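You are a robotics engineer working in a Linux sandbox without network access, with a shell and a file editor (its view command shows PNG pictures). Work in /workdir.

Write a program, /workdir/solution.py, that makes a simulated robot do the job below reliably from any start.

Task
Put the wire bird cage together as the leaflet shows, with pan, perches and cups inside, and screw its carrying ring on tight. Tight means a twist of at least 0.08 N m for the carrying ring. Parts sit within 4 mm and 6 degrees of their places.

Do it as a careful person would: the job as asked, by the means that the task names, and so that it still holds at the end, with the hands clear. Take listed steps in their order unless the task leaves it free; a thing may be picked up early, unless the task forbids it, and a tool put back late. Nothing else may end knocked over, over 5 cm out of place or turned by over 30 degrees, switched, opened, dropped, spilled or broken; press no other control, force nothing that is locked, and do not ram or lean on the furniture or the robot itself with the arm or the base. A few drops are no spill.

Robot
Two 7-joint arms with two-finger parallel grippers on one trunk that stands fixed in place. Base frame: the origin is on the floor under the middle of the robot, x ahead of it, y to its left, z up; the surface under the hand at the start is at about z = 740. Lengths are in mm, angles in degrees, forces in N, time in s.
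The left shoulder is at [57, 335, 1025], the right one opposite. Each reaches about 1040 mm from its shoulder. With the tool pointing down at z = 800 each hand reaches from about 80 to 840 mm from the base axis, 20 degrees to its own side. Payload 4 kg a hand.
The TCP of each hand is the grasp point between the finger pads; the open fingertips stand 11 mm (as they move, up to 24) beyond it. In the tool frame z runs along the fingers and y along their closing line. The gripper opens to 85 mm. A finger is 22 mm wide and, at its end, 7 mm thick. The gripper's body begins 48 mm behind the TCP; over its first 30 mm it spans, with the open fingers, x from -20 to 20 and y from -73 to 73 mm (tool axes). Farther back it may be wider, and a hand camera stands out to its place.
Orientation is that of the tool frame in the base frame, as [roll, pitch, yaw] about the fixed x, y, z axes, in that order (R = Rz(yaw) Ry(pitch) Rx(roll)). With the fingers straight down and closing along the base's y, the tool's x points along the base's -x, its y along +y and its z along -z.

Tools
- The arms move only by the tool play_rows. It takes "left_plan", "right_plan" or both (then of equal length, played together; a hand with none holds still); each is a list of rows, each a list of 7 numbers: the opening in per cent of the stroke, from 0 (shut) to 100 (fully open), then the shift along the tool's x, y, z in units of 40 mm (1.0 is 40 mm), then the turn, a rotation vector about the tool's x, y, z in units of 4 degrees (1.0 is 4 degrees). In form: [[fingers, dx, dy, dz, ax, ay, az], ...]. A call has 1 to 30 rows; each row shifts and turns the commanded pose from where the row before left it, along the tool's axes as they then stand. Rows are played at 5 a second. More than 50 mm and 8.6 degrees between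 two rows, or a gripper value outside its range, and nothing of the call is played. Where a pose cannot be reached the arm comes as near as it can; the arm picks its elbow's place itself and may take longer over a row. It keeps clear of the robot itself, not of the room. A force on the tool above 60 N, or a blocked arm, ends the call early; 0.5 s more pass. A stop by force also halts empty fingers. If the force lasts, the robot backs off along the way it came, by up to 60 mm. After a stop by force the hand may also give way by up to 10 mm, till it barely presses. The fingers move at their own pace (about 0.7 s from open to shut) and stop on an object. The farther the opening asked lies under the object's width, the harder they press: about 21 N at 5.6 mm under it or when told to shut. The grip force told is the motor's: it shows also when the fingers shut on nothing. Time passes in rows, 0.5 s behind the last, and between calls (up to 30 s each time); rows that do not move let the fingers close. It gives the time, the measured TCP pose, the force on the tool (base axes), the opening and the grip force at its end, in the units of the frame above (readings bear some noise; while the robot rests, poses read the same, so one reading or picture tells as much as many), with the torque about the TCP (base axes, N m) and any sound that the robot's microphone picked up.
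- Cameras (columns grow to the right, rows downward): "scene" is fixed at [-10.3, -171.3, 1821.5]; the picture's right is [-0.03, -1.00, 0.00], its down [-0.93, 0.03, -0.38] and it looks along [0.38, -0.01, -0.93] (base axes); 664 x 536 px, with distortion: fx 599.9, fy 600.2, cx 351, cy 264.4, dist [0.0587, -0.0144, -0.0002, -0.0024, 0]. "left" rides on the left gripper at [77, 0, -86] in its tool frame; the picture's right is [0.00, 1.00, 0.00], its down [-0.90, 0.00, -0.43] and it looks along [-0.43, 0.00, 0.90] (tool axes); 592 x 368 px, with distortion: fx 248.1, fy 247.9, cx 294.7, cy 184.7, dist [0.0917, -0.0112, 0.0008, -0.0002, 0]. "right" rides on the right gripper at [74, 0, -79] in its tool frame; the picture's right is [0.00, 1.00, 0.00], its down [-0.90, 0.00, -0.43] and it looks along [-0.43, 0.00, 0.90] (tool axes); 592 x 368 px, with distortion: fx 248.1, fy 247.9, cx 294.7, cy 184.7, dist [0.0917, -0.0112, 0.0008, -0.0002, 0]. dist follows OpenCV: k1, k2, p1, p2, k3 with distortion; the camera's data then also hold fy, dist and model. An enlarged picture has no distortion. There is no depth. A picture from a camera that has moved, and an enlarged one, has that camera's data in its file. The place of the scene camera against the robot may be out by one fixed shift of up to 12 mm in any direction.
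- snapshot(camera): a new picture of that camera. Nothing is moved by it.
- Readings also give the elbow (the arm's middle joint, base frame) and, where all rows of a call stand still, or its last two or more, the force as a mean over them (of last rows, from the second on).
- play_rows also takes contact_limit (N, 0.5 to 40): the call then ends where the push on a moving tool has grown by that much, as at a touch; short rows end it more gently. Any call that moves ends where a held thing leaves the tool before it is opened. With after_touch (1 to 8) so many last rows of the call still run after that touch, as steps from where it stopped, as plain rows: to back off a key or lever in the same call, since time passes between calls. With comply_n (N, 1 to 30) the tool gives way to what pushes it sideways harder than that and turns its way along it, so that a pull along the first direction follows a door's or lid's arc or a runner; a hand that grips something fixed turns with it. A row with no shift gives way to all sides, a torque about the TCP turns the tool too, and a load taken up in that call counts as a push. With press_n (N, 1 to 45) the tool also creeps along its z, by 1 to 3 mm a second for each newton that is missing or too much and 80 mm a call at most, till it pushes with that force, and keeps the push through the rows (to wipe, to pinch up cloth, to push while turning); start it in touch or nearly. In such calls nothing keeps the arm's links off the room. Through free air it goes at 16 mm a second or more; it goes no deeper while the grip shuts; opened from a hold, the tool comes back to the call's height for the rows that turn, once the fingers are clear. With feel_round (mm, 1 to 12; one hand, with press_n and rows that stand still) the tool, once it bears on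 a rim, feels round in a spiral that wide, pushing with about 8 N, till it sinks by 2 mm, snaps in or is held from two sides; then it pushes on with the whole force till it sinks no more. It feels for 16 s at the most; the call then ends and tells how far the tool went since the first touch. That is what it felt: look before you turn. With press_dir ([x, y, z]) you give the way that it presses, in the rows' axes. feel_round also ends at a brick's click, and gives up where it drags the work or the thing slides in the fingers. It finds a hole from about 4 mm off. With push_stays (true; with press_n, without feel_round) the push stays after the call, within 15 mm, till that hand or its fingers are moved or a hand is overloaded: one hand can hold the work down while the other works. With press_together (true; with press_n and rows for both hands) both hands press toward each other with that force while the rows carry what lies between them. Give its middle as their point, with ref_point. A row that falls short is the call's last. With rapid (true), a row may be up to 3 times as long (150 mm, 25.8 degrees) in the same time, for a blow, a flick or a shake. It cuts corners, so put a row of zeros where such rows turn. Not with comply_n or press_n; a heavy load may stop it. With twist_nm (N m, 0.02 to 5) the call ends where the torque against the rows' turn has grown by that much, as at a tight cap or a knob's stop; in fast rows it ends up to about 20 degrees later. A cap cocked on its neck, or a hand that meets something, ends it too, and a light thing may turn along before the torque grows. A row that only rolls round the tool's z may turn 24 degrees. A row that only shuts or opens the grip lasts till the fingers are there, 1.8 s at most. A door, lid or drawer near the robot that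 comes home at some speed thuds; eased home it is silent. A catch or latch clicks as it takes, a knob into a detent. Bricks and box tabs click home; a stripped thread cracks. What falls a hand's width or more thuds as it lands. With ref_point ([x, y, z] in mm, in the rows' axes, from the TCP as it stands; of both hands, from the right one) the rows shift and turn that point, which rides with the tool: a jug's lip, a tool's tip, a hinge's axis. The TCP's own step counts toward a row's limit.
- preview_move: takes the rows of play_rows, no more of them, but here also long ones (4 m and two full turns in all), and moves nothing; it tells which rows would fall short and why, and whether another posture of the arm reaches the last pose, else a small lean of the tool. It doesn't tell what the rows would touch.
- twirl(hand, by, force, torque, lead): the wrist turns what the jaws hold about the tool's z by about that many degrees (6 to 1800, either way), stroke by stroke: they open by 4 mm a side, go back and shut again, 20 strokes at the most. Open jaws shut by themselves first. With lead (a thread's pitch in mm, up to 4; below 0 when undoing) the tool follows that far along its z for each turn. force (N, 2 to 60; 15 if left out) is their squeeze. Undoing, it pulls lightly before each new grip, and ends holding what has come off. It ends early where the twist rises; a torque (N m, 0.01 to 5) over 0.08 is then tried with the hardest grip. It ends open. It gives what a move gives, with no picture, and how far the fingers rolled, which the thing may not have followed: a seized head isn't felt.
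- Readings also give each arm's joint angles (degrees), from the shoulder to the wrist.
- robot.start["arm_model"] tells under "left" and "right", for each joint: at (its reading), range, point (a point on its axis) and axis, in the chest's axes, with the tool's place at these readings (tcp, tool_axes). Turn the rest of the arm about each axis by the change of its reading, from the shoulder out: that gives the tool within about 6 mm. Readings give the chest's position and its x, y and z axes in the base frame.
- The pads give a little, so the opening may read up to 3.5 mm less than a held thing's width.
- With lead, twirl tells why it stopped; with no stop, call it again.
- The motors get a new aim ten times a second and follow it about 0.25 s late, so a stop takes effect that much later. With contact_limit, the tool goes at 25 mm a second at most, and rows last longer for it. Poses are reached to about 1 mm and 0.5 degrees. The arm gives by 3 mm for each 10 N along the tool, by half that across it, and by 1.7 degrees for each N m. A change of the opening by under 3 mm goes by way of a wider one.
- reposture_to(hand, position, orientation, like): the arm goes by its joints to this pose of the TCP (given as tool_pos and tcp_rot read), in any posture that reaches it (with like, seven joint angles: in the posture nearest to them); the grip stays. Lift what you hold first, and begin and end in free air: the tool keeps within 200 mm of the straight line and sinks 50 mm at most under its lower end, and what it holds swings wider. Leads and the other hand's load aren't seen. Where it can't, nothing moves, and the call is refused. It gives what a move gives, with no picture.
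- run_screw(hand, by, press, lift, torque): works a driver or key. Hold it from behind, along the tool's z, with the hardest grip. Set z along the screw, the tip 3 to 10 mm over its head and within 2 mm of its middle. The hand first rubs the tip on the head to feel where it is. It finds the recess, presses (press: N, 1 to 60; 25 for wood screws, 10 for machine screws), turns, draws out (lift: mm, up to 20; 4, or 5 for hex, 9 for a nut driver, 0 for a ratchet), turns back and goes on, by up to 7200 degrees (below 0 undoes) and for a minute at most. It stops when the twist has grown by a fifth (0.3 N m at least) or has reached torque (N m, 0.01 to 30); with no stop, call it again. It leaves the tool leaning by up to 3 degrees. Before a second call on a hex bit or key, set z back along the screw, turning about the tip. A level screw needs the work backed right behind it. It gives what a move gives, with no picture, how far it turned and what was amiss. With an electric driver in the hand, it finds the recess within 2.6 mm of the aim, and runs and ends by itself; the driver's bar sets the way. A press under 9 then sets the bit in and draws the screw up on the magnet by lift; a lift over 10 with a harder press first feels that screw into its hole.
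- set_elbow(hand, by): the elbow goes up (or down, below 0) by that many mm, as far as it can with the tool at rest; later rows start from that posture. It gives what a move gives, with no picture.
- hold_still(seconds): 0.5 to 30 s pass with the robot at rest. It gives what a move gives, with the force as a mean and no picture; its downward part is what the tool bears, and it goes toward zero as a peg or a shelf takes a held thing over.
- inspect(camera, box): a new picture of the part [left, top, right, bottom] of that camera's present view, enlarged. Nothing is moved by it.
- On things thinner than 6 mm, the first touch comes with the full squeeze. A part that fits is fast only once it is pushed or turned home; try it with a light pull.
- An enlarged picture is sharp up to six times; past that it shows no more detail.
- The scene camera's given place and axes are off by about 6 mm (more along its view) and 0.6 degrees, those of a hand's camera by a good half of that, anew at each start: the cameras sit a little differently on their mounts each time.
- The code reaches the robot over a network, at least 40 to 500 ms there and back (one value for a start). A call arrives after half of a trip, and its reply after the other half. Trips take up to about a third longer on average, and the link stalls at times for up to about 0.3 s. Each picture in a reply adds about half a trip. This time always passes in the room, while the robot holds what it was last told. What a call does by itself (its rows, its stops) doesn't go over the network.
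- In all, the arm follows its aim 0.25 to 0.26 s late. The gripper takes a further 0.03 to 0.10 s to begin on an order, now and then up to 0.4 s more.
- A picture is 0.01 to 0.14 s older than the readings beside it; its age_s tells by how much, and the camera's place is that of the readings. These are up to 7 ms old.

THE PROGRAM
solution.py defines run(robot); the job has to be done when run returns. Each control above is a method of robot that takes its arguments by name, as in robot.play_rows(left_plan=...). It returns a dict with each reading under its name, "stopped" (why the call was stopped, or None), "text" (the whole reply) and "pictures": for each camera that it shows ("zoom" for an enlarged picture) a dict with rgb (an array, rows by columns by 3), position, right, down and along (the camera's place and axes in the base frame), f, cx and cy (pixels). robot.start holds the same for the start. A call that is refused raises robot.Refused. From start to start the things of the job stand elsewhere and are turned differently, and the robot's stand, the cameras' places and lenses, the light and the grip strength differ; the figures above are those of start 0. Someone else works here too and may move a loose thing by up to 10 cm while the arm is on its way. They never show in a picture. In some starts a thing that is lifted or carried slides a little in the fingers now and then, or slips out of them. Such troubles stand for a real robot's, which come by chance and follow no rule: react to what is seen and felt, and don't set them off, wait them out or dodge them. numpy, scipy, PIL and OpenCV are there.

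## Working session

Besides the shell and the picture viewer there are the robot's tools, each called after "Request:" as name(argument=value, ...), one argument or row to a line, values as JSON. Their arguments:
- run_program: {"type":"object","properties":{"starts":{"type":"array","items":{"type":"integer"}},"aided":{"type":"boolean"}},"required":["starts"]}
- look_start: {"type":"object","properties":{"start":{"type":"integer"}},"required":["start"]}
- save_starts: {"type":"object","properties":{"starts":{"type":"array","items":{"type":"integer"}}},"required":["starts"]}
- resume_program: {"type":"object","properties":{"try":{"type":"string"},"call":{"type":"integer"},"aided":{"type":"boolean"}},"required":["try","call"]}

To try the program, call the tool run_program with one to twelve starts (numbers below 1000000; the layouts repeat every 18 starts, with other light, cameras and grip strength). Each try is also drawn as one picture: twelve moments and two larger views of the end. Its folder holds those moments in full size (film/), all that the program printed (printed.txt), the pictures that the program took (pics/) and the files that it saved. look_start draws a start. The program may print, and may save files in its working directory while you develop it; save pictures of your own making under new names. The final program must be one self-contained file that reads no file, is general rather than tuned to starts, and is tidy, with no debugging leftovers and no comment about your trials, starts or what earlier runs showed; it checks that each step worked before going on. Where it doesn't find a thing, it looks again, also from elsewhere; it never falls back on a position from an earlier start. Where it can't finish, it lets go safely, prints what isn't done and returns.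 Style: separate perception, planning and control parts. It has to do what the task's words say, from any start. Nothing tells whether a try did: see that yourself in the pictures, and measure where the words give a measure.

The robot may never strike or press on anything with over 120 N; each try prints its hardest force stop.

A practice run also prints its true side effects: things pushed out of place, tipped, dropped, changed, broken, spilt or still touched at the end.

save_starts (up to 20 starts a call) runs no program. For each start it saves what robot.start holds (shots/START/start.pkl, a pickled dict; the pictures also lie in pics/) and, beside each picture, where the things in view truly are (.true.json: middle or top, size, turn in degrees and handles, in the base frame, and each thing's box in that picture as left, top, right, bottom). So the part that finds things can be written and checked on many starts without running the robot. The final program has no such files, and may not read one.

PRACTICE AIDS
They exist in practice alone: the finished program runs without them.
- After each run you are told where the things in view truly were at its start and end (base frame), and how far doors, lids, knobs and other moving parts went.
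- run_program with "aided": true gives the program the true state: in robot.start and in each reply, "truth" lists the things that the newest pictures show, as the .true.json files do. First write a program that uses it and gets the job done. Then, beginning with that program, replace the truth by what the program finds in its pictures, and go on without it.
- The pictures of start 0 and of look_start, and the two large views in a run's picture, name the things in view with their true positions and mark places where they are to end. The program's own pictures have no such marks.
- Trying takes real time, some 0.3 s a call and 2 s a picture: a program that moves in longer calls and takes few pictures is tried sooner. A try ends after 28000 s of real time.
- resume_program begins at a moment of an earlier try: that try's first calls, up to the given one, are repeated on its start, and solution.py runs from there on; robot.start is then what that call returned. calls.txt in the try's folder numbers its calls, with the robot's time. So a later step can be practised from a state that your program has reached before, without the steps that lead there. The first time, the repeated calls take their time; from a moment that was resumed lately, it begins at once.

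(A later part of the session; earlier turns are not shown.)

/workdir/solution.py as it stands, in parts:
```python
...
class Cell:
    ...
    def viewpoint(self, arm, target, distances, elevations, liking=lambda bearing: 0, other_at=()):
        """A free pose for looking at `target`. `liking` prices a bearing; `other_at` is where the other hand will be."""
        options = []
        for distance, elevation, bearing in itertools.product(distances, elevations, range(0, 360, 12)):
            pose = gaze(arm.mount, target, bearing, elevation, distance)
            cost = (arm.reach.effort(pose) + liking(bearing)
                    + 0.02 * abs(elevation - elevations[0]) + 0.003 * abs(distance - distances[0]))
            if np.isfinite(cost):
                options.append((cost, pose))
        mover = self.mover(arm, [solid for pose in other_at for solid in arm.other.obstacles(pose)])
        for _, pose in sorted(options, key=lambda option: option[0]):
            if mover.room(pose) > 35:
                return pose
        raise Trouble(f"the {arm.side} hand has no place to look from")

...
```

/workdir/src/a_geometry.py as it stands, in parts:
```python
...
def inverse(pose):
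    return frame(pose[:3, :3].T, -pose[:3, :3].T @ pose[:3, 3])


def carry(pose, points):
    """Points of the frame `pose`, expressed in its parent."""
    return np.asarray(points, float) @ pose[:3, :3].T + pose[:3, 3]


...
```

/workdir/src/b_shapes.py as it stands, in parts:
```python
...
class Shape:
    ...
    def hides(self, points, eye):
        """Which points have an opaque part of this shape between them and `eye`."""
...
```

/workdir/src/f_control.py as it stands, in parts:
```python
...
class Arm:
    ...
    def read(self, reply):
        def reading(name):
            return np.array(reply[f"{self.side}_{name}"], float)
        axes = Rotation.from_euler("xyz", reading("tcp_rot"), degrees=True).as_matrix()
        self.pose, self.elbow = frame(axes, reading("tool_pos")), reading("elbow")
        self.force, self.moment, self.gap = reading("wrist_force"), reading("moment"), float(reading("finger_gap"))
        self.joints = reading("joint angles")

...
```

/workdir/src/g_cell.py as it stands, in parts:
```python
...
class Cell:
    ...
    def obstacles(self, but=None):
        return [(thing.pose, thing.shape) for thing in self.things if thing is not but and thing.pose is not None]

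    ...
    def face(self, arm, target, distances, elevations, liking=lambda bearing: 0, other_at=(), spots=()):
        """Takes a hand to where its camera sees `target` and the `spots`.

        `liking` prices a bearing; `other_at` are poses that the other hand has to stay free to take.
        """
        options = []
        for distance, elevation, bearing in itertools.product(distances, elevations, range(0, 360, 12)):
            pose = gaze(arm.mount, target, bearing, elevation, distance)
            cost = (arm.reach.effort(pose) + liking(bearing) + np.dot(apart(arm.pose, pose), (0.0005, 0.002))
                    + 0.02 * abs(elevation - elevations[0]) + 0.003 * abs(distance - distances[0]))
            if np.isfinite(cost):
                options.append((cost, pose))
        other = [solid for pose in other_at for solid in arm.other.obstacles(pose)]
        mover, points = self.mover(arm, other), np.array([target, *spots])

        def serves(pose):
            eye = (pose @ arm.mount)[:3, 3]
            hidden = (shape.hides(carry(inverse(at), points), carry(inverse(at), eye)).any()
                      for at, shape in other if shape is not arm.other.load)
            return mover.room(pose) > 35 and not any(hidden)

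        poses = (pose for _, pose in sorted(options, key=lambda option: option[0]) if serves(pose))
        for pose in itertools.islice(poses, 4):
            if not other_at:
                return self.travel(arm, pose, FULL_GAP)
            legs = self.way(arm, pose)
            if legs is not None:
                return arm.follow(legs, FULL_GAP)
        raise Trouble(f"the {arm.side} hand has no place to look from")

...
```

```bash
cd /workdir; cat src/h_job.py
```

```text
# ----------------------------------------------------------------------------
# The job
# ----------------------------------------------------------------------------

STANDOFF, POISE = 60.0, 26.0


class Job:
    """Picks the parts up and sets them into the cage."""

    def __init__(self, cell):
        self.cell = cell

    def free_seats(self, recipe):
        taken = [thing.seat for thing in self.cell.things if thing.seat is not None]
        return [seat for place in recipe.places for seat in place
                if all(np.linalg.norm(other[:3, 3] - seat[:3, 3]) > 10 for other in taken)]

    def hover(self, recipe, seat):
        """The height over a seat at which a part is clear of the cage."""
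        return max(POST_TOP - (carry(seat, recipe.shape.corners)[:, 2].min()), recipe.entry) + 22

    def seat_effort(self, arm, recipe, seat, grip):
        pose = self.cell.base.pose @ seat @ grip
        return max(arm.reach.effort(shift(z=height) @ pose) for height in (0, self.hover(recipe, seat)))

    def pick_effort(self, arm, recipe, part, pose):
        effort = max(arm.reach.effort(pose), arm.reach.strain(shift(z=STANDOFF) @ pose))
        if not np.isfinite(effort):
            return np.inf
        mover = self.cell.mover(arm, but=part, opening=recipe.opening)
        room = min(mover.room(shift(z=height) @ pose) for height in (0, POISE))
        return effort + 3 * np.exp(-room / 4) if room > 0.5 else np.inf

    def choose(self, recipe, part, seats):
        """The easiest arm, stance, grip and seat for a part."""
        options = []
        for arm, (grip, price) in itertools.product(self.cell.arms, recipe.grips):
            ends = [(self.seat_effort(arm, recipe, seat, grip), seat) for seat in seats]
            ends = [(effort, seat, arm.reach.roll(self.cell.base.pose @ seat @ grip))
                    for effort, seat in ends if np.isfinite(effort)]
            for stance in recipe.stances if ends else ():
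                pick = part.pose @ stance @ grip
                cost, roll = price + self.pick_effort(arm, recipe, part, pick), arm.reach.roll(pick)
                options += [(cost + effort + abs(roll - last_roll) / 500, arm, stance, grip, seat)
                            for effort, seat, last_roll in ends]
        cost, *choice = min(options, key=lambda option: option[0], default=[np.inf])
        if not np.isfinite(cost):
            raise Trouble(f"no hand can take the {part.name} to its place")
        return choice

    def pick(self, arm, recipe, part, grip):
        cell = self.cell
        above = shift(z=STANDOFF) @ part.pose @ grip
        if recipe.shape.high[2] == WALL_HEIGHT:
            above = min((above @ shift(y=aside) for aside in (-55, 55)), key=arm.reach.strain)
        cell.travel(arm, above, FULL_GAP)
        cell.refine(arm, part, resting(part.pose, 3, 2, 1, 2))
        goal = part.pose @ grip
        arm.aim = arm.pose
        arm.play(stride(arm.pose, shift(z=POISE) @ goal, step=25), recipe.opening, comply_n=STIFF)
        arm.nudge(shift(z=POISE) @ goal, [(0, 0, 15)], 1.5)
        if arm.feel(goal[:3, 3] - arm.pose[:3, 3], 4):
            raise Trouble(f"the fingers met something on the way to the {part.name}")
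        arm.fingers(0)
        if abs(arm.gap - recipe.width) > max(1.5, 0.15 * recipe.width):
            raise Trouble(f"the fingers did not close on the {part.name}")
        arm.load, arm.grip = part.shape, inverse(arm.pose) @ part.pose
        part.pose = None
        arm.slide(Z * 45)

    def measure(self, arm, recipe, seat, spread, closely):
        """Looks how the held part and the base lie."""
        cell, held = self.cell, arm.pose @ arm.grip
        part_points, base_points = carry(held, recipe.shape.corners), carry(cell.base.pose, BASE.corners)
        if recipe.watched:
            entry = cell.base.pose @ seat @ shift(z=recipe.entry)
            part_views = base_views = [arm.other.look(np.vstack([part_points, base_points]))]
            part_views += [arm.other.look([carry(held, spot), carry(entry, spot)], 25) for spot in recipe.spots if closely]
        else:
            part_views, base_views = [arm.look(part_points)], [arm.look(base_points)]
        cell.find_load(arm, part_views, spread)
        cell.find_base(base_views, [(arm.pose @ arm.grip, recipe.shape)])

    def line_up(self, arm, recipe, seat, height, tolerance):
        goal = shift(z=height) @ self.cell.base.pose @ seat @ inverse(arm.grip)
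        arm.nudge(goal, carry(arm.grip, recipe.spots), tolerance)

    def height_over(self, arm, seat):
        return (arm.pose @ arm.grip)[2, 3] - (self.cell.base.pose @ seat)[2, 3]

    def post_watcher(self, arm, recipe, seat):
        """Brings the other hand to where it sees the part enter."""
        place = self.cell.base.pose @ seat
        facing, entry = heading(place[:3, 0]), place @ shift(z=recipe.entry + 5)
        elevations = (22, 28, 35) if recipe.shape is ROOF else (35, 42, 28)
        self.cell.face(arm.other, entry[:3, 3], (350, 320, 390, 430), elevations,
                       lambda bearing: abs(abs(wrapped(bearing - facing, 180)) - 45) / 30,
                       [arm.pose, place @ inverse(arm.grip)], carry(entry, recipe.spots))

    def lower(self, arm, recipe, seat):
        """Takes a lined-up part down to its seat. Returns whether it got there."""
        down = -self.cell.base.pose[:3, 2]
        if recipe.entry > 100:
            if arm.feel(down * (self.height_over(arm, seat) - recipe.entry + 12), 3):
                return False
            arm.slide(down * (self.height_over(arm, seat) - 3))
        else:
            arm.feel(down * (self.height_over(arm, seat) - 1), 3)
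        arm.press(4, [arm.aim] * 6)
        say("landed", to_twist(inverse(self.cell.base.pose @ seat) @ arm.pose @ arm.grip), arm.force)
        return self.height_over(arm, seat) < 2.5

    def set_in(self, arm, recipe, part, seat):
        cell, hover = self.cell, self.hover(recipe, seat)
        cell.travel(arm, shift(z=hover) @ cell.base.pose @ seat @ inverse(arm.grip))
        if recipe.watched:
            self.post_watcher(arm, recipe, seat)
        self.measure(arm, recipe, seat, recipe.slack, False)
        height = recipe.entry + 5 if recipe.watched else hover - 12
        for attempt in range(6):
            if recipe.play < 1 or attempt:
                self.line_up(arm, recipe, seat, height, 2)
                self.measure(arm, recipe, seat, np.multiply(recipe.slack, 0.4), True)
            self.line_up(arm, recipe, seat, height, 0.6 * recipe.play)
            if self.lower(arm, recipe, seat):
                break
            say("stuck", to_twist(inverse(cell.base.pose @ seat) @ arm.pose @ arm.grip))
            arm.slide(Z * (height - self.height_over(arm, seat)))
        else:
            raise Trouble(f"the {part.name} does not go in")
        arm.fingers(recipe.width + (6 if recipe.shape is CUP else 20))
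        arm.load, part.seat = None, seat
        cell.set_base(cell.base.pose)
        arm.slide(Z * max(cell.base.pose[2, 3] + POST_TOP + (60 if recipe.watched else 100) - arm.pose[2, 3], 45))

    def check(self, arm, recipe, part):
        cell = self.cell
        if recipe.watched:
            arm = arm.other
        views = [arm.look(np.vstack([carry(part.pose, part.shape.corners), carry(cell.base.pose, BASE.corners)]))]
        cell.find_base(views)
        if not recipe.watched:
            views.append(arm.look(carry(part.pose, part.shape.corners)))
        fit = locate(views, part.shape, part.pose, resting(part.pose, 1.5, 2, 1, 1), cell.obstacles(part))
        say("check", part.name, round(fit.quality, 2), to_twist(inverse(part.pose) @ fit.pose))

    def fit(self, recipe, part):
        arm, stance, grip, seat = self.choose(recipe, part, self.free_seats(recipe))
        part.pose = part.pose @ stance
        self.pick(arm, recipe, part, grip)
        self.set_in(arm, recipe, part, seat)
        self.check(arm, recipe, part)
```

```bash
cd /workdir; for f in build.sh hooks.py xcommon.py x3.py mock.py t3.py all3.sh lib.py resume.sh lg.sh layouts.py draw.py; do echo "#### $f"; cat dev/$f; done
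```

```text
#### build.sh
#!/bin/bash
# no args: the final program; with args: + dev hooks + given files
cd /workdir
if [ $# -eq 0 ]; then cat src/[a-z]_*.py > solution.py
else cat src/[a-z]_*.py dev/draw.py dev/hooks.py "$@" > solution.py; fi
python3 -c "
import ast;ast.parse(open('solution.py').read())" && python3 -m pyflakes solution.py 2>/dev/null; wc -l solution.py
#### hooks.py
# ---- development hooks (never part of the final program)
import os, pickle, time
np.set_printoptions(precision=2, suppress=True, linewidth=200)
_log = open("log.txt", "w", buffering=1)
_count = {"view": 0, "fit": 0, "call": 0}
SHAPE_NAMES = {id(v): k for k, v in list(globals().items()) if isinstance(v, Shape)}
def log(*a): print(*a, file=_log)
def say(*a): print(*a); log("##", *a)
class Spy:
    def __init__(s, robot):
        s.robot, s.start, s.Refused, s.last = robot, robot.start, robot.Refused, robot.start
        s.truth = {}
        s.note(robot.start)
    def note(s, r):
        if r.get("truth"): s.seen = r["truth"]
    def __getattr__(s, name):
        def call(**k):
            _count["call"] += 1
            try: r = getattr(s.robot, name)(**k)
            except s.Refused as e:
                log(_count["call"], name, "REFUSED", e); raise
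            s.note(r)
            if "right_tool_pos" in r: s.last = r
            sides = [h for h in ("left", "right") if f"{h}_plan" in k or k.get("hand") == h]
            short = {a: (len(b) if a.endswith("_plan") else b) for a, b in k.items()}
            extra = ""
            for h in sides:
                if f"{h}_tool_pos" in r:
                    extra += f" {h[0]} {r[h+'_tool_pos']} {r[h+'_tcp_rot']} F{r[h+'_wrist_force']} M{r[h+'_moment']} gap {r[h+'_finger_gap']} J{[round(j) for j in r[h+'_joint angles']]}"
            notes = [l for l in r["text"].split("\n") if l.strip() and not l.startswith(("time_s", "left_", "right_", "chest"))] if name not in ("inspect", "snapshot") else []
            log(_count["call"], r.get("time_s", ""), name, short, extra, "STOP " + str(r["stopped"]) if r.get("stopped") else "", " | ".join(notes)[:400])
            return r
        return call
_look, _locate = Arm.look, locate
def _spy_look(self, *a, **k):
    v = _look(self, *a, **k)
    v.name = f"v{_count['view']:03d}_c{_count['call']}{self.side[0]}"; _count["view"] += 1
    v.tool = self.pose
    return v
Arm.look = _spy_look
def dump_view(v):
    os.makedirs("views", exist_ok=True)
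    name = getattr(v, "name", "x")
    if not os.path.exists(f"views/{name}.pkl"):
        hands = [(p, round(2 * sh.boxes[-4][0][1])) for p, sh in v.screens]
        pickle.dump(dict(png=cv2.imencode(".png", v.rgb)[1], f=v.focal, cx=v.centre[0] + .5, cy=v.centre[1] + .5, pose=v.pose, hands=hands, tool=getattr(v, "tool", None)), open(f"views/{name}.pkl", "wb"))
    return name
def locate(views, shape, guess, play, others=()):
    fit = _locate(views, shape, guess, play, others)
    n = _count["fit"]; _count["fit"] += 1
    what = SHAPE_NAMES.get(id(shape), "?")
    os.makedirs("fits", exist_ok=True)
    log(f"  fit {n} {what} q={fit.quality:.2f} n={sum(map(len, fit.traces))} {pstr(fit.pose)} moved {to_twist(inverse(guess) @ fit.pose)} {[getattr(v,'name','') for v in views]}")
    ims = [overlay(v, [(shape, fit.pose)], text=f"{n} {what} q{fit.quality:.2f} {getattr(v,'name','')}") for v in views]
    H = max(i.shape[0] for i in ims)
    cv2.imwrite(f"fits/{n:03d}_{what}.jpg", np.hstack([cv2.copyMakeBorder(i, 0, H - i.shape[0], 0, 0, 0) for i in ims]), [cv2.IMWRITE_JPEG_QUALITY, 88])
    pickle.dump(dict(views=[dump_view(v) for v in views], shape=what, guess=guess, play=play, pose=fit.pose, q=fit.quality, others=[(p, SHAPE_NAMES.get(id(sh))) for p, sh in others]), open(f"fits/{n:03d}.pkl", "wb"))
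    return fit
#### xcommon.py
import base64, io
SHAPES = {"cage base": BASE, "tin pan": PAN, "cage roof": ROOF, "long cage wall": LONG_WALL, "ringed cage wall": RINGED_WALL,
          "cage door wall": DOOR_WALL, "wooden perch": PERCH, "blue feed cup": CUP, "carrying ring": RING}
_steps = [box((-210, 210), (-96 + 38 * i, 96), (0, 53 * (i + 1))) for i in range(5)]
TRUE_LEAFLET = Shape(boxes=_steps, bulk=_steps)
SHAPE_NAMES[id(TRUE_LEAFLET)] = "TRUE_LEAFLET"
def from_truth(truth):
    out = []
    for t in truth:
        n = t["name"]; c = t["centre"]
        if n == "parts board":
            if t["size"][2] > 20: out.append(Thing("rack", RACK, level(c[0], c[1], 740, t["yaw"])))
            continue
        if n == "leaflet": out.append(Thing(n, TRUE_LEAFLET, level(c[0], c[1], 740, t["yaw"]))); continue
        sh = SHAPES[n]; R = level(*c, t["yaw"])
        if "wall" in n: R = R @ turn(X, -t["tilt"])
        if n == "wooden perch": R = R @ turn(X, 90)
        out.append(Thing(n, sh, R @ shift(*-sh.middle)))
    return out
def seed(cell, truth):
    for t in from_truth(truth):
        if t.shape is BASE: cell.base.pose = t.pose
        else: cell.things.append(t)
def get(cell, shape): return [t for t in cell.things if t.shape is shape]
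def checkpoint(cell):
    """Saves the whole state; dev/resume.py embeds it."""
    named = {id(v): k for k, v in globals().items() if isinstance(v, (Shape, type))}
    class P(pickle.Pickler):
        def persistent_id(s, o): return "robot" if isinstance(o, Spy) else named.get(id(o)) if isinstance(o, Shape) else None
    def plain(o): return {k: v for k, v in vars(o).items() if k not in ("robot", "other", "reach", "lens", "held")}
    state = dict(cell={k: v for k, v in vars(cell).items() if k not in ("arms", "things") and not isinstance(v, Thing)},
                 named={k: cell.things.index(v) for k, v in vars(cell).items() if isinstance(v, Thing)},
                 things=[vars(t) for t in cell.things],
                 arms=[(plain(a), vars(a.reach), {k: (np.zeros(v.shape[:2] + (0,)) if k == "rgb" else v) for k, v in a.lens.items()},
                        cell.things.index(a.held) if getattr(a, "held", None) else None) for a in cell.arms])
    with open(f"state_{_count['call']}.pkl", "wb") as f: P(f).dump(state)
    log("CHECKPOINT", _count["call"])
def restore(robot):
    class U(pickle.Unpickler):
        def persistent_load(s, k): return globals()[k]
    st = U(io.BytesIO(base64.b64decode(STATE))).load()
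    _count["call"] = STATE_CALL
    cell = Cell.__new__(Cell); vars(cell).update(st["cell"])
    cell.things = []
    for d in st["things"]:
        t = Thing.__new__(Thing); vars(t).update(d); cell.things.append(t)
    for k, i in st["named"].items(): setattr(cell, k, cell.things[i])
    arms = []
    for d, r, lens, held in st["arms"]:
        a = Arm.__new__(Arm); vars(a).update(d); a.robot = robot; a.lens = lens; a.reach = Reach.__new__(Reach); vars(a.reach).update(r)
        a.held = None if held is None else cell.things[held]; arms.append(a)
    arms[0].other, arms[1].other = arms[1], arms[0]; cell.arms = tuple(arms)
    return cell
STATE = None
#### x3.py
def run(robot):
    robot = Spy(robot)
    if STATE: cell = restore(robot)
    else:
        cell = Cell(robot); seed(cell, robot.start["truth"]); say("cal", [a.calibrate() for a in cell.arms])
    job = Job(cell)
    def loose(shape): return [t for t in get(cell, shape) if t.seat is None]
    for recipe in (PAN_RECIPE, LONG_RECIPE, DOOR_RECIPE, RINGED_RECIPE, PERCH_RECIPE, "cup", ROOF_RECIPE):
        if recipe == "cup": recipe = cup_recipe(get(cell, RINGED_WALL)[0].seat)
        for part in sorted(loose(recipe.shape), key=lambda t: -t.pose[0, 3]):
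            job.fit(recipe, part); checkpoint(cell); say("done", part.name, _count["call"], robot.last["time_s"])
#### mock.py
# ideal robot for testing the planning alone
from lib import *
import copy
SHAPE_NAMES={}; _count={'call':0}
VERB=False
def log(*a):
    if VERB: print(*a)
say=log
class Spy: pass
exec(open('/workdir/dev/xcommon.py').read())
def truth(s):
    seen={}
    for c in ['scene','right','left']:
        for t in json.load(open(f'/workdir/shots/{s}/pics/000_{c}.true.json'))['things']: seen[(t['name'],tuple(t['centre']))]=t
    return list(seen.values())
class Mock:
    class Refused(Exception): pass
    def __init__(s,n):
        s.start=pickle.load(open(f'/workdir/shots/{n}/start.pkl','rb')); s.d={k:v for k,v in s.start.items() if k.startswith(('left','right'))}
        s.T={h:frame(Rotation.from_euler('xyz',s.d[h+'_tcp_rot'],degrees=True).as_matrix(),s.d[h+'_tool_pos']) for h in('left','right')}
        ch=frame(np.array(s.start['chest axes']).T,s.start['chest position']); s.R={h:Reach(s.start['arm_model'][h],ch) for h in s.T}
        s.width=0; s.t=0; s.calls=0; s.worst=0
    def play_rows(s,left_plan=None,right_plan=None,**k):
        h='left' if left_plan else 'right'; rows=left_plan or right_plan; s.calls+=1
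        for r in rows:
            s.T[h]=s.T[h]@from_twist(np.array(r[1:])*[40,40,40,4,4,4]); s.t+=.2
            assert np.linalg.norm(r[1:4])*40<=50 and np.linalg.norm(r[4:])*4<=(8.6 if abs(r[4])+abs(r[5])>1e-6 else 24),r
        s.t+=.6
        if 'press_n' in k: s.T[h]=shift(z=-1)@s.T[h]
        s.d[h+'_tool_pos']=s.T[h][:3,3]; s.d[h+'_tcp_rot']=Rotation.from_matrix(s.T[h][:3,:3]).as_euler('xyz',degrees=True)
        s.d[h+'_elbow']=s.R[h].joints(s.T[h])[0]; s.d[h+'_finger_gap']=rows[-1][0]*.85 if rows[-1][0]>0 else s.width
        return dict(s.d,stopped=None,text='')
    def inspect(s,camera,box):
        s.t+=.3; s.calls+=1
        return dict(pictures={'zoom':dict(rgb=np.zeros((368,592,3),np.uint8),f=248,cx=296,cy=184)})
def locate(views,shape,guess,play,others=()): return Fit(guess,1.0)
#### t3.py
import mock; from mock import *
import traceback
G=vars(mock); import lib; lib.locate=locate; lib.say=lib.log=log
for n in map(int,sys.argv[1:]) if len(sys.argv)>1 else range(18):
    t0=time.time(); r=Mock(n); cell=Cell(r); seed(cell,truth(n)); job=Job(cell); out=[]
    for t in cell.things:
        if t.shape is CUP and lean(t.pose)>10: t.pose=level(*t.pose[:2,3],740,0)
    def loose(shape): return [t for t in get(cell, shape) if t.seat is None]
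    for recipe in (PAN_RECIPE, LONG_RECIPE, DOOR_RECIPE, RINGED_RECIPE, PERCH_RECIPE, "cup", ROOF_RECIPE):
        if recipe == "cup": recipe = cup_recipe(get(cell, RINGED_WALL)[0].seat)
        for part in sorted(loose(recipe.shape), key=lambda t: -t.pose[0, 3]):
            r.width=recipe.width
            try:
                arm,st,g,se=job.choose(recipe,part,job.free_seats(recipe)); tag=f'{arm.side[0]}{180-lean(g) if recipe.watched else 0:.0f}'
                job.fit(recipe, part); out.append(part.name.split()[-2][:4]+':'+tag)
            except Trouble as e:
                out.append(f'[{part.name}: {e}]'); part.seat=job.free_seats(recipe)[0]; cell.set_base(cell.base.pose)
                for a in cell.arms: a.load=None
    print(n,' '.join(out),f't={r.t:.0f} calls={r.calls} cpu={time.time()-t0:.0f}',flush=True)
#### all3.sh
cd /workdir/dev; S=${1:-t3.py}
export OMP_NUM_THREADS=1 OPENBLAS_NUM_THREADS=1
(timeout 560 python3 $S 0 1 2 3 4 5 6 7 8 > /tmp/a.txt 2>&1 &  timeout 560 python3 $S 9 10 11 12 13 14 15 16 17 > /tmp/b.txt 2>&1; wait); cat /tmp/a.txt /tmp/b.txt
#### lib.py
import sys,pickle,glob,time,os,json
for f in sorted(glob.glob('/workdir/src/[a-z]_*.py')): exec(compile(open(f).read(),f,'exec'))
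exec(open('/workdir/dev/draw.py').read())
def sheet(ims,cols=3,out='a',scale=1):
    H=max(i.shape[0] for i in ims);W=max(i.shape[1] for i in ims)
    ims=[cv2.copyMakeBorder(i,0,H-i.shape[0],0,W-i.shape[1],0) for i in ims]
    while len(ims)%cols: ims.append(np.zeros_like(ims[0]))
    im=np.vstack([np.hstack(ims[i:i+cols]) for i in range(0,len(ims),cols)])
    if scale!=1: im=cv2.resize(im,None,fx=scale,fy=scale,interpolation=cv2.INTER_AREA)
    cv2.imwrite(f'/workdir/view/{out}.png',im)
NOM=frame(Rotation.from_rotvec([-19.98,-20.0,88.37],degrees=True).as_matrix(),[76.8,0,-86.1])
def oldv(run,pats,cam,mount=NOM):
    out=[]
    for p in pats:
        for f in sorted(glob.glob(f'/workdir/runs/{run}/{p}*.pkl')):
            d=pickle.load(open(f,'rb')); p_,R=d['tool'][cam]; T=frame(R,p_)
            v=View(d,T@mount,[(T,hand_shape(85))]); v.name=os.path.basename(f)[:-4]; v.tool=T; out.append(v)
    return out
#### resume.sh
#!/bin/bash
# dev/resume.sh RUN CALL files... : builds solution.py with the state of that checkpoint embedded
cd /workdir; f=$(ls runs/$1*/state_$2.pkl)
echo "STATE = '$(base64 -w0 $f)'; STATE_CALL = $2" > /tmp/state.py
shift 2; dev/build.sh dev/xcommon.py /tmp/state.py "$@"
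#### lg.sh
#!/bin/bash
# dev/lg.sh RUN [from] [to] : condensed log
f=$(ls /workdir/runs/$1*/log.txt)
grep -v " inspect " $f | sed -E 's/ +(left|right) joints allow a turn[^|]*//; s/play_rows //; s/_plan//; s/, .comply_n.: 30.0/,S/; s/contact_limit/cl/; s/\[.v[0-9]+_(c[0-9]+[lr]).*/\1/' | tr -d "'" | sed -n "${2:-1},${3:-\$}p" | cut -c1-${W:-210}
#### layouts.py
import json,glob
for s in range(18):
    seen={}
    for f in glob.glob(f'/workdir/shots/{s}/**/*.true.json',recursive=True):
        d=json.load(open(f))
        things=d if isinstance(d,list) else d.get('things',d)
        for t in things: seen[(t['name'],tuple(t['centre']))]=t
    ts=sorted(seen.values(),key=lambda t:t['name'])
    short={'blue feed cup':'cup','cage base':'BASE','cage roof':'roof','carrying ring':'ring','tin pan':'pan','parts board':'brd','leaflet':'leaf'}
    print(s,' '.join(f"{short[t['name']]}({t['centre'][0]:.0f},{t['centre'][1]:.0f},{t['yaw']:.0f}{'' if not t.get('tilt') else ' t%d'%t['tilt']})" for t in ts if t['name'] in short))
#### draw.py
np.set_printoptions(precision=2,suppress=True,linewidth=170)
def overlay(v,items,sc=1,text=None):
    im=cv2.resize(np.ascontiguousarray(v.rgb[:,:,::-1]),None,fx=sc,fy=sc,interpolation=cv2.INTER_CUBIC)
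    for shape,pose in items:
        t=Trace(v,shape,pose)
        for s in (-1,1):
            for u in (t.pixels+s*t.half_width[:,None]*t.across+.5)*sc-.5:
                if 0<=u[0]<im.shape[1]-2 and 0<=u[1]<im.shape[0]-2:
                    a,b=int(u[1]+.5),int(u[0]+.5); im[a:a+1+(sc>1.4),b:b+1+(sc>1.4)]=(0,255,0)
    cv2.putText(im,text or getattr(v,'name',''),(4,14),0,.45,(0,255,255),1)
    return im
def pstr(T): return f'{T[:3,3]} yaw {heading(T[:3,0]):.2f} lean {lean(T):.2f}'
```

```bash
cd /workdir; python3 dev/layouts.py
```

```text
0 cup(301,-643,-180 t66) cup(285,-187,-51) BASE(468,-182,-94) roof(534,-520,-175) leaf(738,-155,-87) brd(431,126,-98) brd(425,-470,-90) pan(327,-435,-90)
1 cup(342,-618,-104) cup(365,-529,-165) BASE(532,-153,-174) roof(550,-395,-90) ring(651,-609,167) leaf(795,-148,-89) brd(467,186,-95) brd(475,-420,-90) pan(377,-385,-90)
2 cup(292,-159,20) cup(391,-616,124) BASE(449,-84,-91) roof(575,-454,76 t3) ring(306,-546,23) leaf(764,-27,-90) brd(445,257,-88) pan(342,-364,-85)
3 cup(298,-640,13) cup(380,-673,34) BASE(395,-168,-164) roof(567,-619,61 t3) ring(226,-453,-89) leaf(754,-180,-95) brd(430,139,-89) brd(447,-509,-93) pan(351,-469,-93)
4 cup(289,-601,91 t65) cup(601,-697,-79) BASE(543,-194,-175) roof(632,-503,169) ring(388,-723,158) leaf(817,-132,-91) brd(472,102,-99) brd(475,-470,-90) pan(330,-371,91)
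5 cup(518,-616,-161) cup(699,-592,70) BASE(579,-27,179) roof(592,-376,-86) ring(545,-548,-105) leaf(823,-43,-87) brd(520,241,-87) brd(519,-406,-86) pan(419,-378,-86)
6 cup(528,-719,165) cup(339,-567,-153) BASE(349,-173,-105) roof(500,-445,-90) ring(374,-673,14) leaf(774,-126,-78) brd(418,123,-91) brd(425,-470,-90) pan(327,-435,-90)
7 cup(380,-574,-91) cup(442,-687,127) BASE(380,-169,-163) roof(524,-440,-90) ring(436,-647,28 t79) leaf(769,-205,-89) brd(439,129,-95) pan(351,-429,-90)
8 cup(245,-566,-23 t66) cup(387,-648,55 t66) BASE(463,-165,169) roof(518,-460,-93) ring(436,-706,39) leaf(770,-184,-95) brd(423,125,-82) brd(442,-481,-93) pan(346,-440,-93)
9 cup(282,-580,-123 t64) cup(348,-680,152) BASE(540,-184,83) roof(552,-459,-91) ring(535,-624,-177) brd(487,117,-95) brd(476,-483,-91) pan(379,-446,-91)
10 cup(535,-667,1) cup(296,-601,61) BASE(383,-172,101) roof(500,-445,-90) ring(348,-691,-48) leaf(762,-196,-100) brd(431,142,-86) brd(425,-470,-90) pan(327,-435,-90)
11 cup(659,-605,-141) cup(446,-642,-160) BASE(481,-165,32) roof(612,-457,-84) ring(384,-700,-171 t106) brd(527,131,-90) pan(439,-465,-84)
12 cup(372,-513,-8) cup(603,-657,-29) BASE(404,-102,-170) roof(564,-368,-94) ring(503,-654,-136) leaf(824,-85,-98) brd(469,179,-93) brd(488,-387,-94) pan(392,-346,-94)
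13 cup(417,-637,153 t65) cup(656,-675,-173) BASE(376,-190,-179) roof(488,-447,-94) ring(293,-521,76) leaf(759,-191,-91) brd(443,118,-92) brd(411,-467,-94) pan(294,-394,86)
14 cup(314,-699,-143) cup(570,-735,10) BASE(369,-164,-23) roof(496,-436,-87) ring(559,-637,-159) leaf(757,-166,-87) brd(433,121,-91) brd(422,-465,-87) pan(322,-435,-87)
15 cup(326,-619,80) cup(292,-112,82) BASE(443,-68,-84) roof(570,-447,153 t4) ring(504,-612,-123) leaf(728,-42,-96) brd(424,238,-91) brd(425,-370,-90) pan(298,-383,-80)
16 cup(264,-584,-107 t64) cup(316,-656,84) BASE(461,-170,-90) roof(519,-426,-89) ring(494,-698,-4) leaf(745,-138,-88) brd(429,133,-95) brd(445,-453,-89) pan(328,-378,-177)
17 cup(623,-664,-63) cup(404,-249,29) BASE(568,-165,-88) roof(600,-445,-90) ring(432,-649,-37) leaf(873,-120,-87) brd(518,123,-88) brd(525,-470,-90) pan(427,-435,-90)
```

View /workdir/start0/pics/000_scene.png

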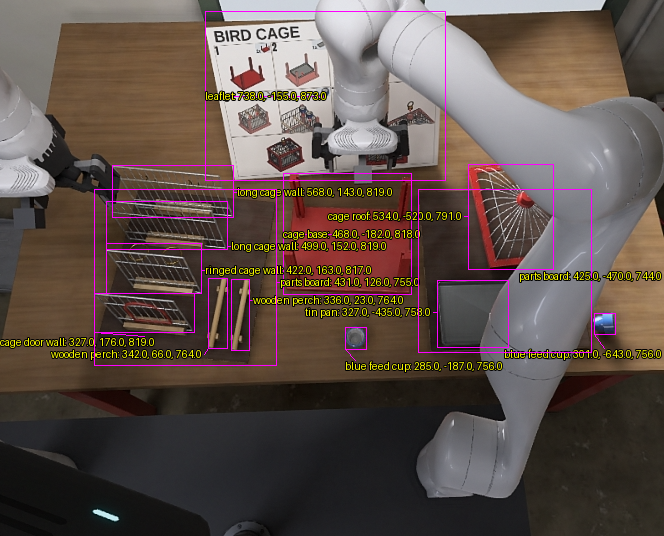

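```bash
cd /workdir; ls runs; ls runs/014*/ | head -30; ls runs/014*/film
```

```text
002_start1
003_start4
004_start4
005_start16
006_start16
007_start16
008_start16
009_start16
010_start16
011_start16
012_start16
013_start1
014_start12
calls.txt
film
film.png
fits
log.txt
pics
printed.txt
solution.py
state_25.pkl
state_63.pkl
state_89.pkl
views
00_0s.png
01_13s.png
02_39s.png
03_56s.png
04_71s.png
05_82s.png
06_102s.png
07_118s.png
08_133s.png
09_153s.png
10_182s.png
11_196s.png
```

```bash
cd /workdir; python3 - <<'PYEOF'
p='src/g_cell.py'; s=open(p).read()
s=s.replace("""        other = [solid for pose in other_at for solid in arm.other.obstacles(pose)]
        mover, points = self.mover(arm, other), np.array([target, *spots])
""","""        mover = self.mover(arm, [solid for pose in other_at for solid in arm.other.obstacles(pose)])
        screens, points = arm.other.obstacles()[:3] if other_at else [], np.array([target, *spots])
""")
s=s.replace("""            hidden = (shape.hides(carry(inverse(at), points), carry(inverse(at), eye)).any()
                      for at, shape in other if shape is not arm.other.load)
""","""            hidden = (shape.hides(carry(inverse(at), points), carry(inverse(at), eye)).any() for at, shape in screens)
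""")
open(p,'w').write(s)
PYEOF
bash dev/all3.sh
```

```text
0 tin:r0 cage:l15 cage:r15 door:r0 cage:r0 wood:r0 wood:r0 feed:r0 feed:r0 cage:r0 t=297 calls=185 cpu=21
1 tin:r0 cage:l30 cage:l45 door:r15 cage:l45 wood:r0 wood:r0 feed:r0 feed:r0 cage:r0 t=298 calls=185 cpu=23
2 tin:r0 cage:l0 cage:l15 door:l0 [ringed cage wall: no hand can take the ringed cage wall to its place] wood:r0 wood:r0 feed:r0 feed:l0 cage:r0 t=255 calls=163 cpu=20
3 tin:r0 cage:l0 cage:l45 door:r0 cage:r15 wood:r0 wood:r0 feed:r0 feed:r0 cage:r0 t=289 calls=183 cpu=22
4 tin:r0 cage:l30 cage:r15 door:r0 cage:r0 wood:r0 wood:r0 feed:r0 feed:r0 cage:r0 t=347 calls=192 cpu=26
5 tin:r0 cage:l15 cage:l30 door:l0 cage:l45 [wooden perch: there is no free way for the right hand] wood:r0 feed:r0 [blue feed cup: no hand can take the blue feed cup to its place] cage:r0 t=246 calls=158 cpu=38
6 tin:r0 cage:l0 cage:l30 door:l0 cage:r0 wood:r0 [wooden perch: there is no free way for the right hand] [blue feed cup: there is no free way for the right hand] [blue feed cup: there is no free way for the right hand] [cage roof: there is no free way for the right hand] t=208 calls=126 cpu=56
7 tin:r0 cage:l0 cage:l45 door:r0 cage:r15 wood:r0 wood:r0 feed:r0 feed:r0 cage:r0 t=289 calls=183 cpu=23
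8 tin:r0 cage:l15 cage:l30 door:r0 cage:r0 [wooden perch: there is no free way for the right hand] wood:r0 feed:r0 feed:r0 cage:r0 t=266 calls=175 cpu=25
9 tin:r0 cage:l30 cage:r15 door:r0 cage:r0 wood:r0 wood:r0 feed:r0 feed:r0 cage:r0 t=310 calls=187 cpu=20
10 tin:r0 cage:l15 cage:l15 door:l0 cage:r0 wood:l0 wood:r0 feed:r0 feed:r0 cage:r0 t=290 calls=184 cpu=21
11 tin:r0 cage:l0 [long cage wall: no hand can take the long cage wall to its place] door:r15 cage:r30 wood:r0 wood:r0 feed:r0 feed:r0 cage:r0 t=249 calls=162 cpu=21
12 tin:r0 cage:l0 cage:l30 door:l0 cage:l15 wood:r0 wood:r0 feed:r0 feed:r0 cage:r0 t=286 calls=181 cpu=22
13 tin:r0 cage:l0 cage:l30 door:r0 cage:r15 wood:r0 wood:r0 feed:r0 feed:r0 cage:r0 t=304 calls=186 cpu=24
14 tin:r0 cage:l0 cage:l15 door:r0 cage:r0 wood:r0 [wooden perch: there is no free way for the right hand] [blue feed cup: there is no free way for the right hand] [blue feed cup: there is no free way for the right hand] [cage roof: there is no free way for the right hand] t=213 calls=128 cpu=52
15 tin:r0 cage:l0 cage:l15 door:l0 cage:l30 wood:r0 wood:r0 feed:r0 feed:l0 cage:r0 t=281 calls=181 cpu=27
16 tin:r0 cage:l15 cage:r15 door:r0 cage:r0 wood:r0 wood:r0 feed:r0 feed:r0 cage:r0 t=313 calls=187 cpu=25
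17 tin:r0 cage:l30 cage:l45 door:r15 cage:r15 wood:r0 wood:r0 feed:r0 feed:r0 cage:r0 t=305 calls=188 cpu=25
```

```bash
cd /workdir; dev/build.sh dev/xcommon.py dev/x3.py
```

```text
1345 solution.py
```

Request:
run_program(
  starts=[12,7],
  aided=true,
)

```text
start 12: the program crashed; ended at 163 s after 99 calls; force stops 0; side effects: none; picture: runs/015_start12/film.png
truly, at the start (base frame, mm): cage base middle [404.0, -102.0, 818.0], turned -170.0 degrees; tin pan middle [392.0, -346.0, 758.0], turned -94.0 degrees; cage roof middle [564.0, -368.0, 791.0], turned -94.0 degrees; long cage wall middle [604.0, 206.0, 819.0], turned -93.0 degrees; long cage wall middle [534.0, 210.0, 819.0], turned -93.0 degrees; ringed cage wall middle [456.0, 215.0, 817.0], turned -93.0 degrees; cage door wall middle [361.0, 220.0, 819.0], turned -93.0 degrees; wooden perch middle [385.0, 112.0, 764.0], turned -93.0 degrees; blue feed cup middle [372.0, -513.0, 765.0], turned -8.0 degrees; wooden perch middle [382.0, 69.0, 764.0], turned -93.0 degrees; blue feed cup middle [603.0, -657.0, 756.0], turned -29.0 degrees; carrying ring middle [503.0, -654.0, 765.0], turned -136.0 degrees; parts board middle [469.0, 179.0, 755.0], turned -93.0 degrees; parts board middle [488.0, -387.0, 744.0], turned -94.0 degrees; leaflet middle [824.0, -85.0, 873.0], turned -98.0 degrees
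truly, at the end (base frame, mm): cage base middle [405.0, -103.0, 818.0], turned -170.0 degrees; tin pan middle [407.0, -105.0, 763.0], turned 11.0 degrees; cage roof middle [564.0, -368.0, 791.0], turned -94.0 degrees; long cage wall middle [393.0, -37.0, 824.0], turned -170.0 degrees; long cage wall middle [416.0, -168.0, 824.0], turned 10.0 degrees; ringed cage wall middle [456.0, 215.0, 817.0], turned -93.0 degrees; cage door wall middle [306.0, -121.0, 824.0], turned -80.0 degrees; wooden perch middle [385.0, 112.0, 764.0], turned -93.0 degrees; wooden perch middle [382.0, 69.0, 764.0], turned -93.0 degrees; blue feed cup middle [603.0, -657.0, 756.0], turned -29.0 degrees; carrying ring middle [503.0, -654.0, 765.0], turned -136.0 degrees; parts board middle [469.0, 179.0, 755.0], turned -93.0 degrees; parts board middle [488.0, -387.0, 744.0], turned -94.0 degrees
cal [np.True_, np.True_]
landed [ 0.5  -0.03 -0.12 -0.27  0.15  0.08] [0.1 0.4 1.1]
check tin pan 0.92 [ 2.25 -1.9   0.79 -0.57  0.08  1.15]
done tin pan 19 37.7
stuck [  0.38   0.99 140.84   0.01  -0.21   0.05]
stuck [  0.26   0.59 140.74   0.25  -0.13   0.08]
landed [-0.15  1.06  1.44  0.59 -0.32  0.27] [ 0.9 -1.2  3.3]
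check long cage wall 0.93 [-1.38 -1.32 -0.45 -0.42  0.04 -0.1 ]
done long cage wall 52 84.2
landed [ 0.37 -0.8   1.66 -0.23  0.27  0.25] [0.1 0.2 2.7]
check long cage wall 0.93 [ 0.57  0.4   0.34  0.3   0.08 -0.18]
done long cage wall 76 123.2
landed [ 1.05 -0.23  0.3  -0.53 -0.09 -0.11] [-2.6  0.8  1.6]
check cage door wall 0.89 [ 0.04 -0.42  0.32 -0.42  0.25 -0.11]
done cage door wall 97 156.9
Traceback (most recent call last):
  File "solution.py", line 1345, in run
    job.fit(recipe, part); checkpoint(cell); say("done", part.name, _count["call"], robot.last["time_s"])
    ~~~~~~~^^^^^^^^^^^^^^
  File "solution.py", line 1208, in fit
    self.pick(arm, recipe, part, grip)
    ~~~~~~~~~^^^^^^^^^^^^^^^^^^^^^^^^^
  File "solution.py", line 1115, in pick
    cell.refine(arm, part, resting(part.pose, 3, 2, 1, 2))
    ~~~~~~~~~~~^^^^^^^^^^^^^^^^^^^^^^^^^^^^^^^^^^^^^^^^^^^
  File "solution.py", line 1036, in refine
    raise Lost(thing)
<run_path>.Lost: the ringed cage wall is not where it was

start 7: the program crashed; ended at 126 s after 91 calls; force stops 0; side effects: cage long is still touched; picture: runs/015_start7/film.png
truly, at the start (base frame, mm): cage base middle [380.0, -169.0, 818.0], turned -163.0 degrees; tin pan middle [351.0, -429.0, 758.0], turned -90.0 degrees; cage roof middle [524.0, -440.0, 791.0], turned -90.0 degrees; long cage wall middle [576.0, 152.0, 819.0], turned -95.0 degrees; long cage wall middle [506.0, 158.0, 819.0], turned -95.0 degrees; ringed cage wall middle [428.0, 165.0, 817.0], turned -95.0 degrees; cage door wall middle [333.0, 173.0, 819.0], turned -95.0 degrees; wooden perch middle [353.0, 64.0, 764.0], turned -95.0 degrees; blue feed cup middle [380.0, -574.0, 765.0], turned -91.0 degrees; wooden perch middle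 [350.0, 21.0, 764.0], turned -95.0 degrees; blue feed cup middle [442.0, -687.0, 756.0], turned 127.0 degrees; carrying ring middle [436.0, -647.0, 756.0], turned 28.0 degrees; parts board middle [439.0, 129.0, 755.0], turned -95.0 degrees; leaflet middle [769.0, -205.0, 873.0], turned -89.0 degrees
truly, at the end (base frame, mm): cage base middle [380.0, -168.0, 818.0], turned -163.0 degrees; tin pan middle [381.0, -167.0, 763.0], turned 17.0 degrees; cage roof middle [524.0, -440.0, 791.0], turned -90.0 degrees; long cage wall middle [362.0, -103.0, 968.0], turned -163.0 degrees; long cage wall middle [506.0, 158.0, 819.0], turned -95.0 degrees; ringed cage wall middle [428.0, 165.0, 817.0], turned -95.0 degrees; cage door wall middle [333.0, 173.0, 819.0], turned -95.0 degrees; wooden perch middle [353.0, 64.0, 764.0], turned -95.0 degrees; blue feed cup middle [380.0, -574.0, 765.0], turned -91.0 degrees; wooden perch middle [350.0, 21.0, 764.0], turned -95.0 degrees; blue feed cup middle [442.0, -687.0, 756.0], turned 127.0 degrees; carrying ring middle [436.0, -647.0, 756.0], turned 28.0 degrees; parts board middle [439.0, 129.0, 755.0], turned -95.0 degrees; parts board middle [449.0, -464.0, 744.0], turned -90.0 degrees
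cal [np.True_, np.True_]
landed [ 0.81  1.27 -0.67  0.   -0.02 -0.24] [1.2 0.4 1.7]
check tin pan 0.84 [ 1.31  2.71  0.04 -0.54  0.26 -0.36]
done tin pan 20 43.1
stuck [  0.62   1.73 141.68   0.41  -0.05   0.15]
stuck [ -0.68   0.08 144.24   0.53  -0.18   0.33]
stuck [ -0.55   0.01 145.23  -0.04   0.24  -0.15]
stuck [  1.56  -0.01 145.78  -0.04   0.    -0.06]
stuck [  0.9    1.71 143.78   0.12  -0.52   0.24]
stuck [  0.92   0.1  144.14   0.17  -0.46   0.27]
Traceback (most recent call last):
  File "solution.py", line 1345, in run
    job.fit(recipe, part); checkpoint(cell); say("done", part.name, _count["call"], robot.last["time_s"])
    ~~~~~~~^^^^^^^^^^^^^^
  File "solution.py", line 1209, in fit
    self.set_in(arm, recipe, part, seat)
    ~~~~~~~~~~~^^^^^^^^^^^^^^^^^^^^^^^^^
  File "solution.py", line 1188, in set_in
    raise Trouble(f"the {part.name} does not go in")
<run_path>.Trouble: the long cage wall does not go in
```

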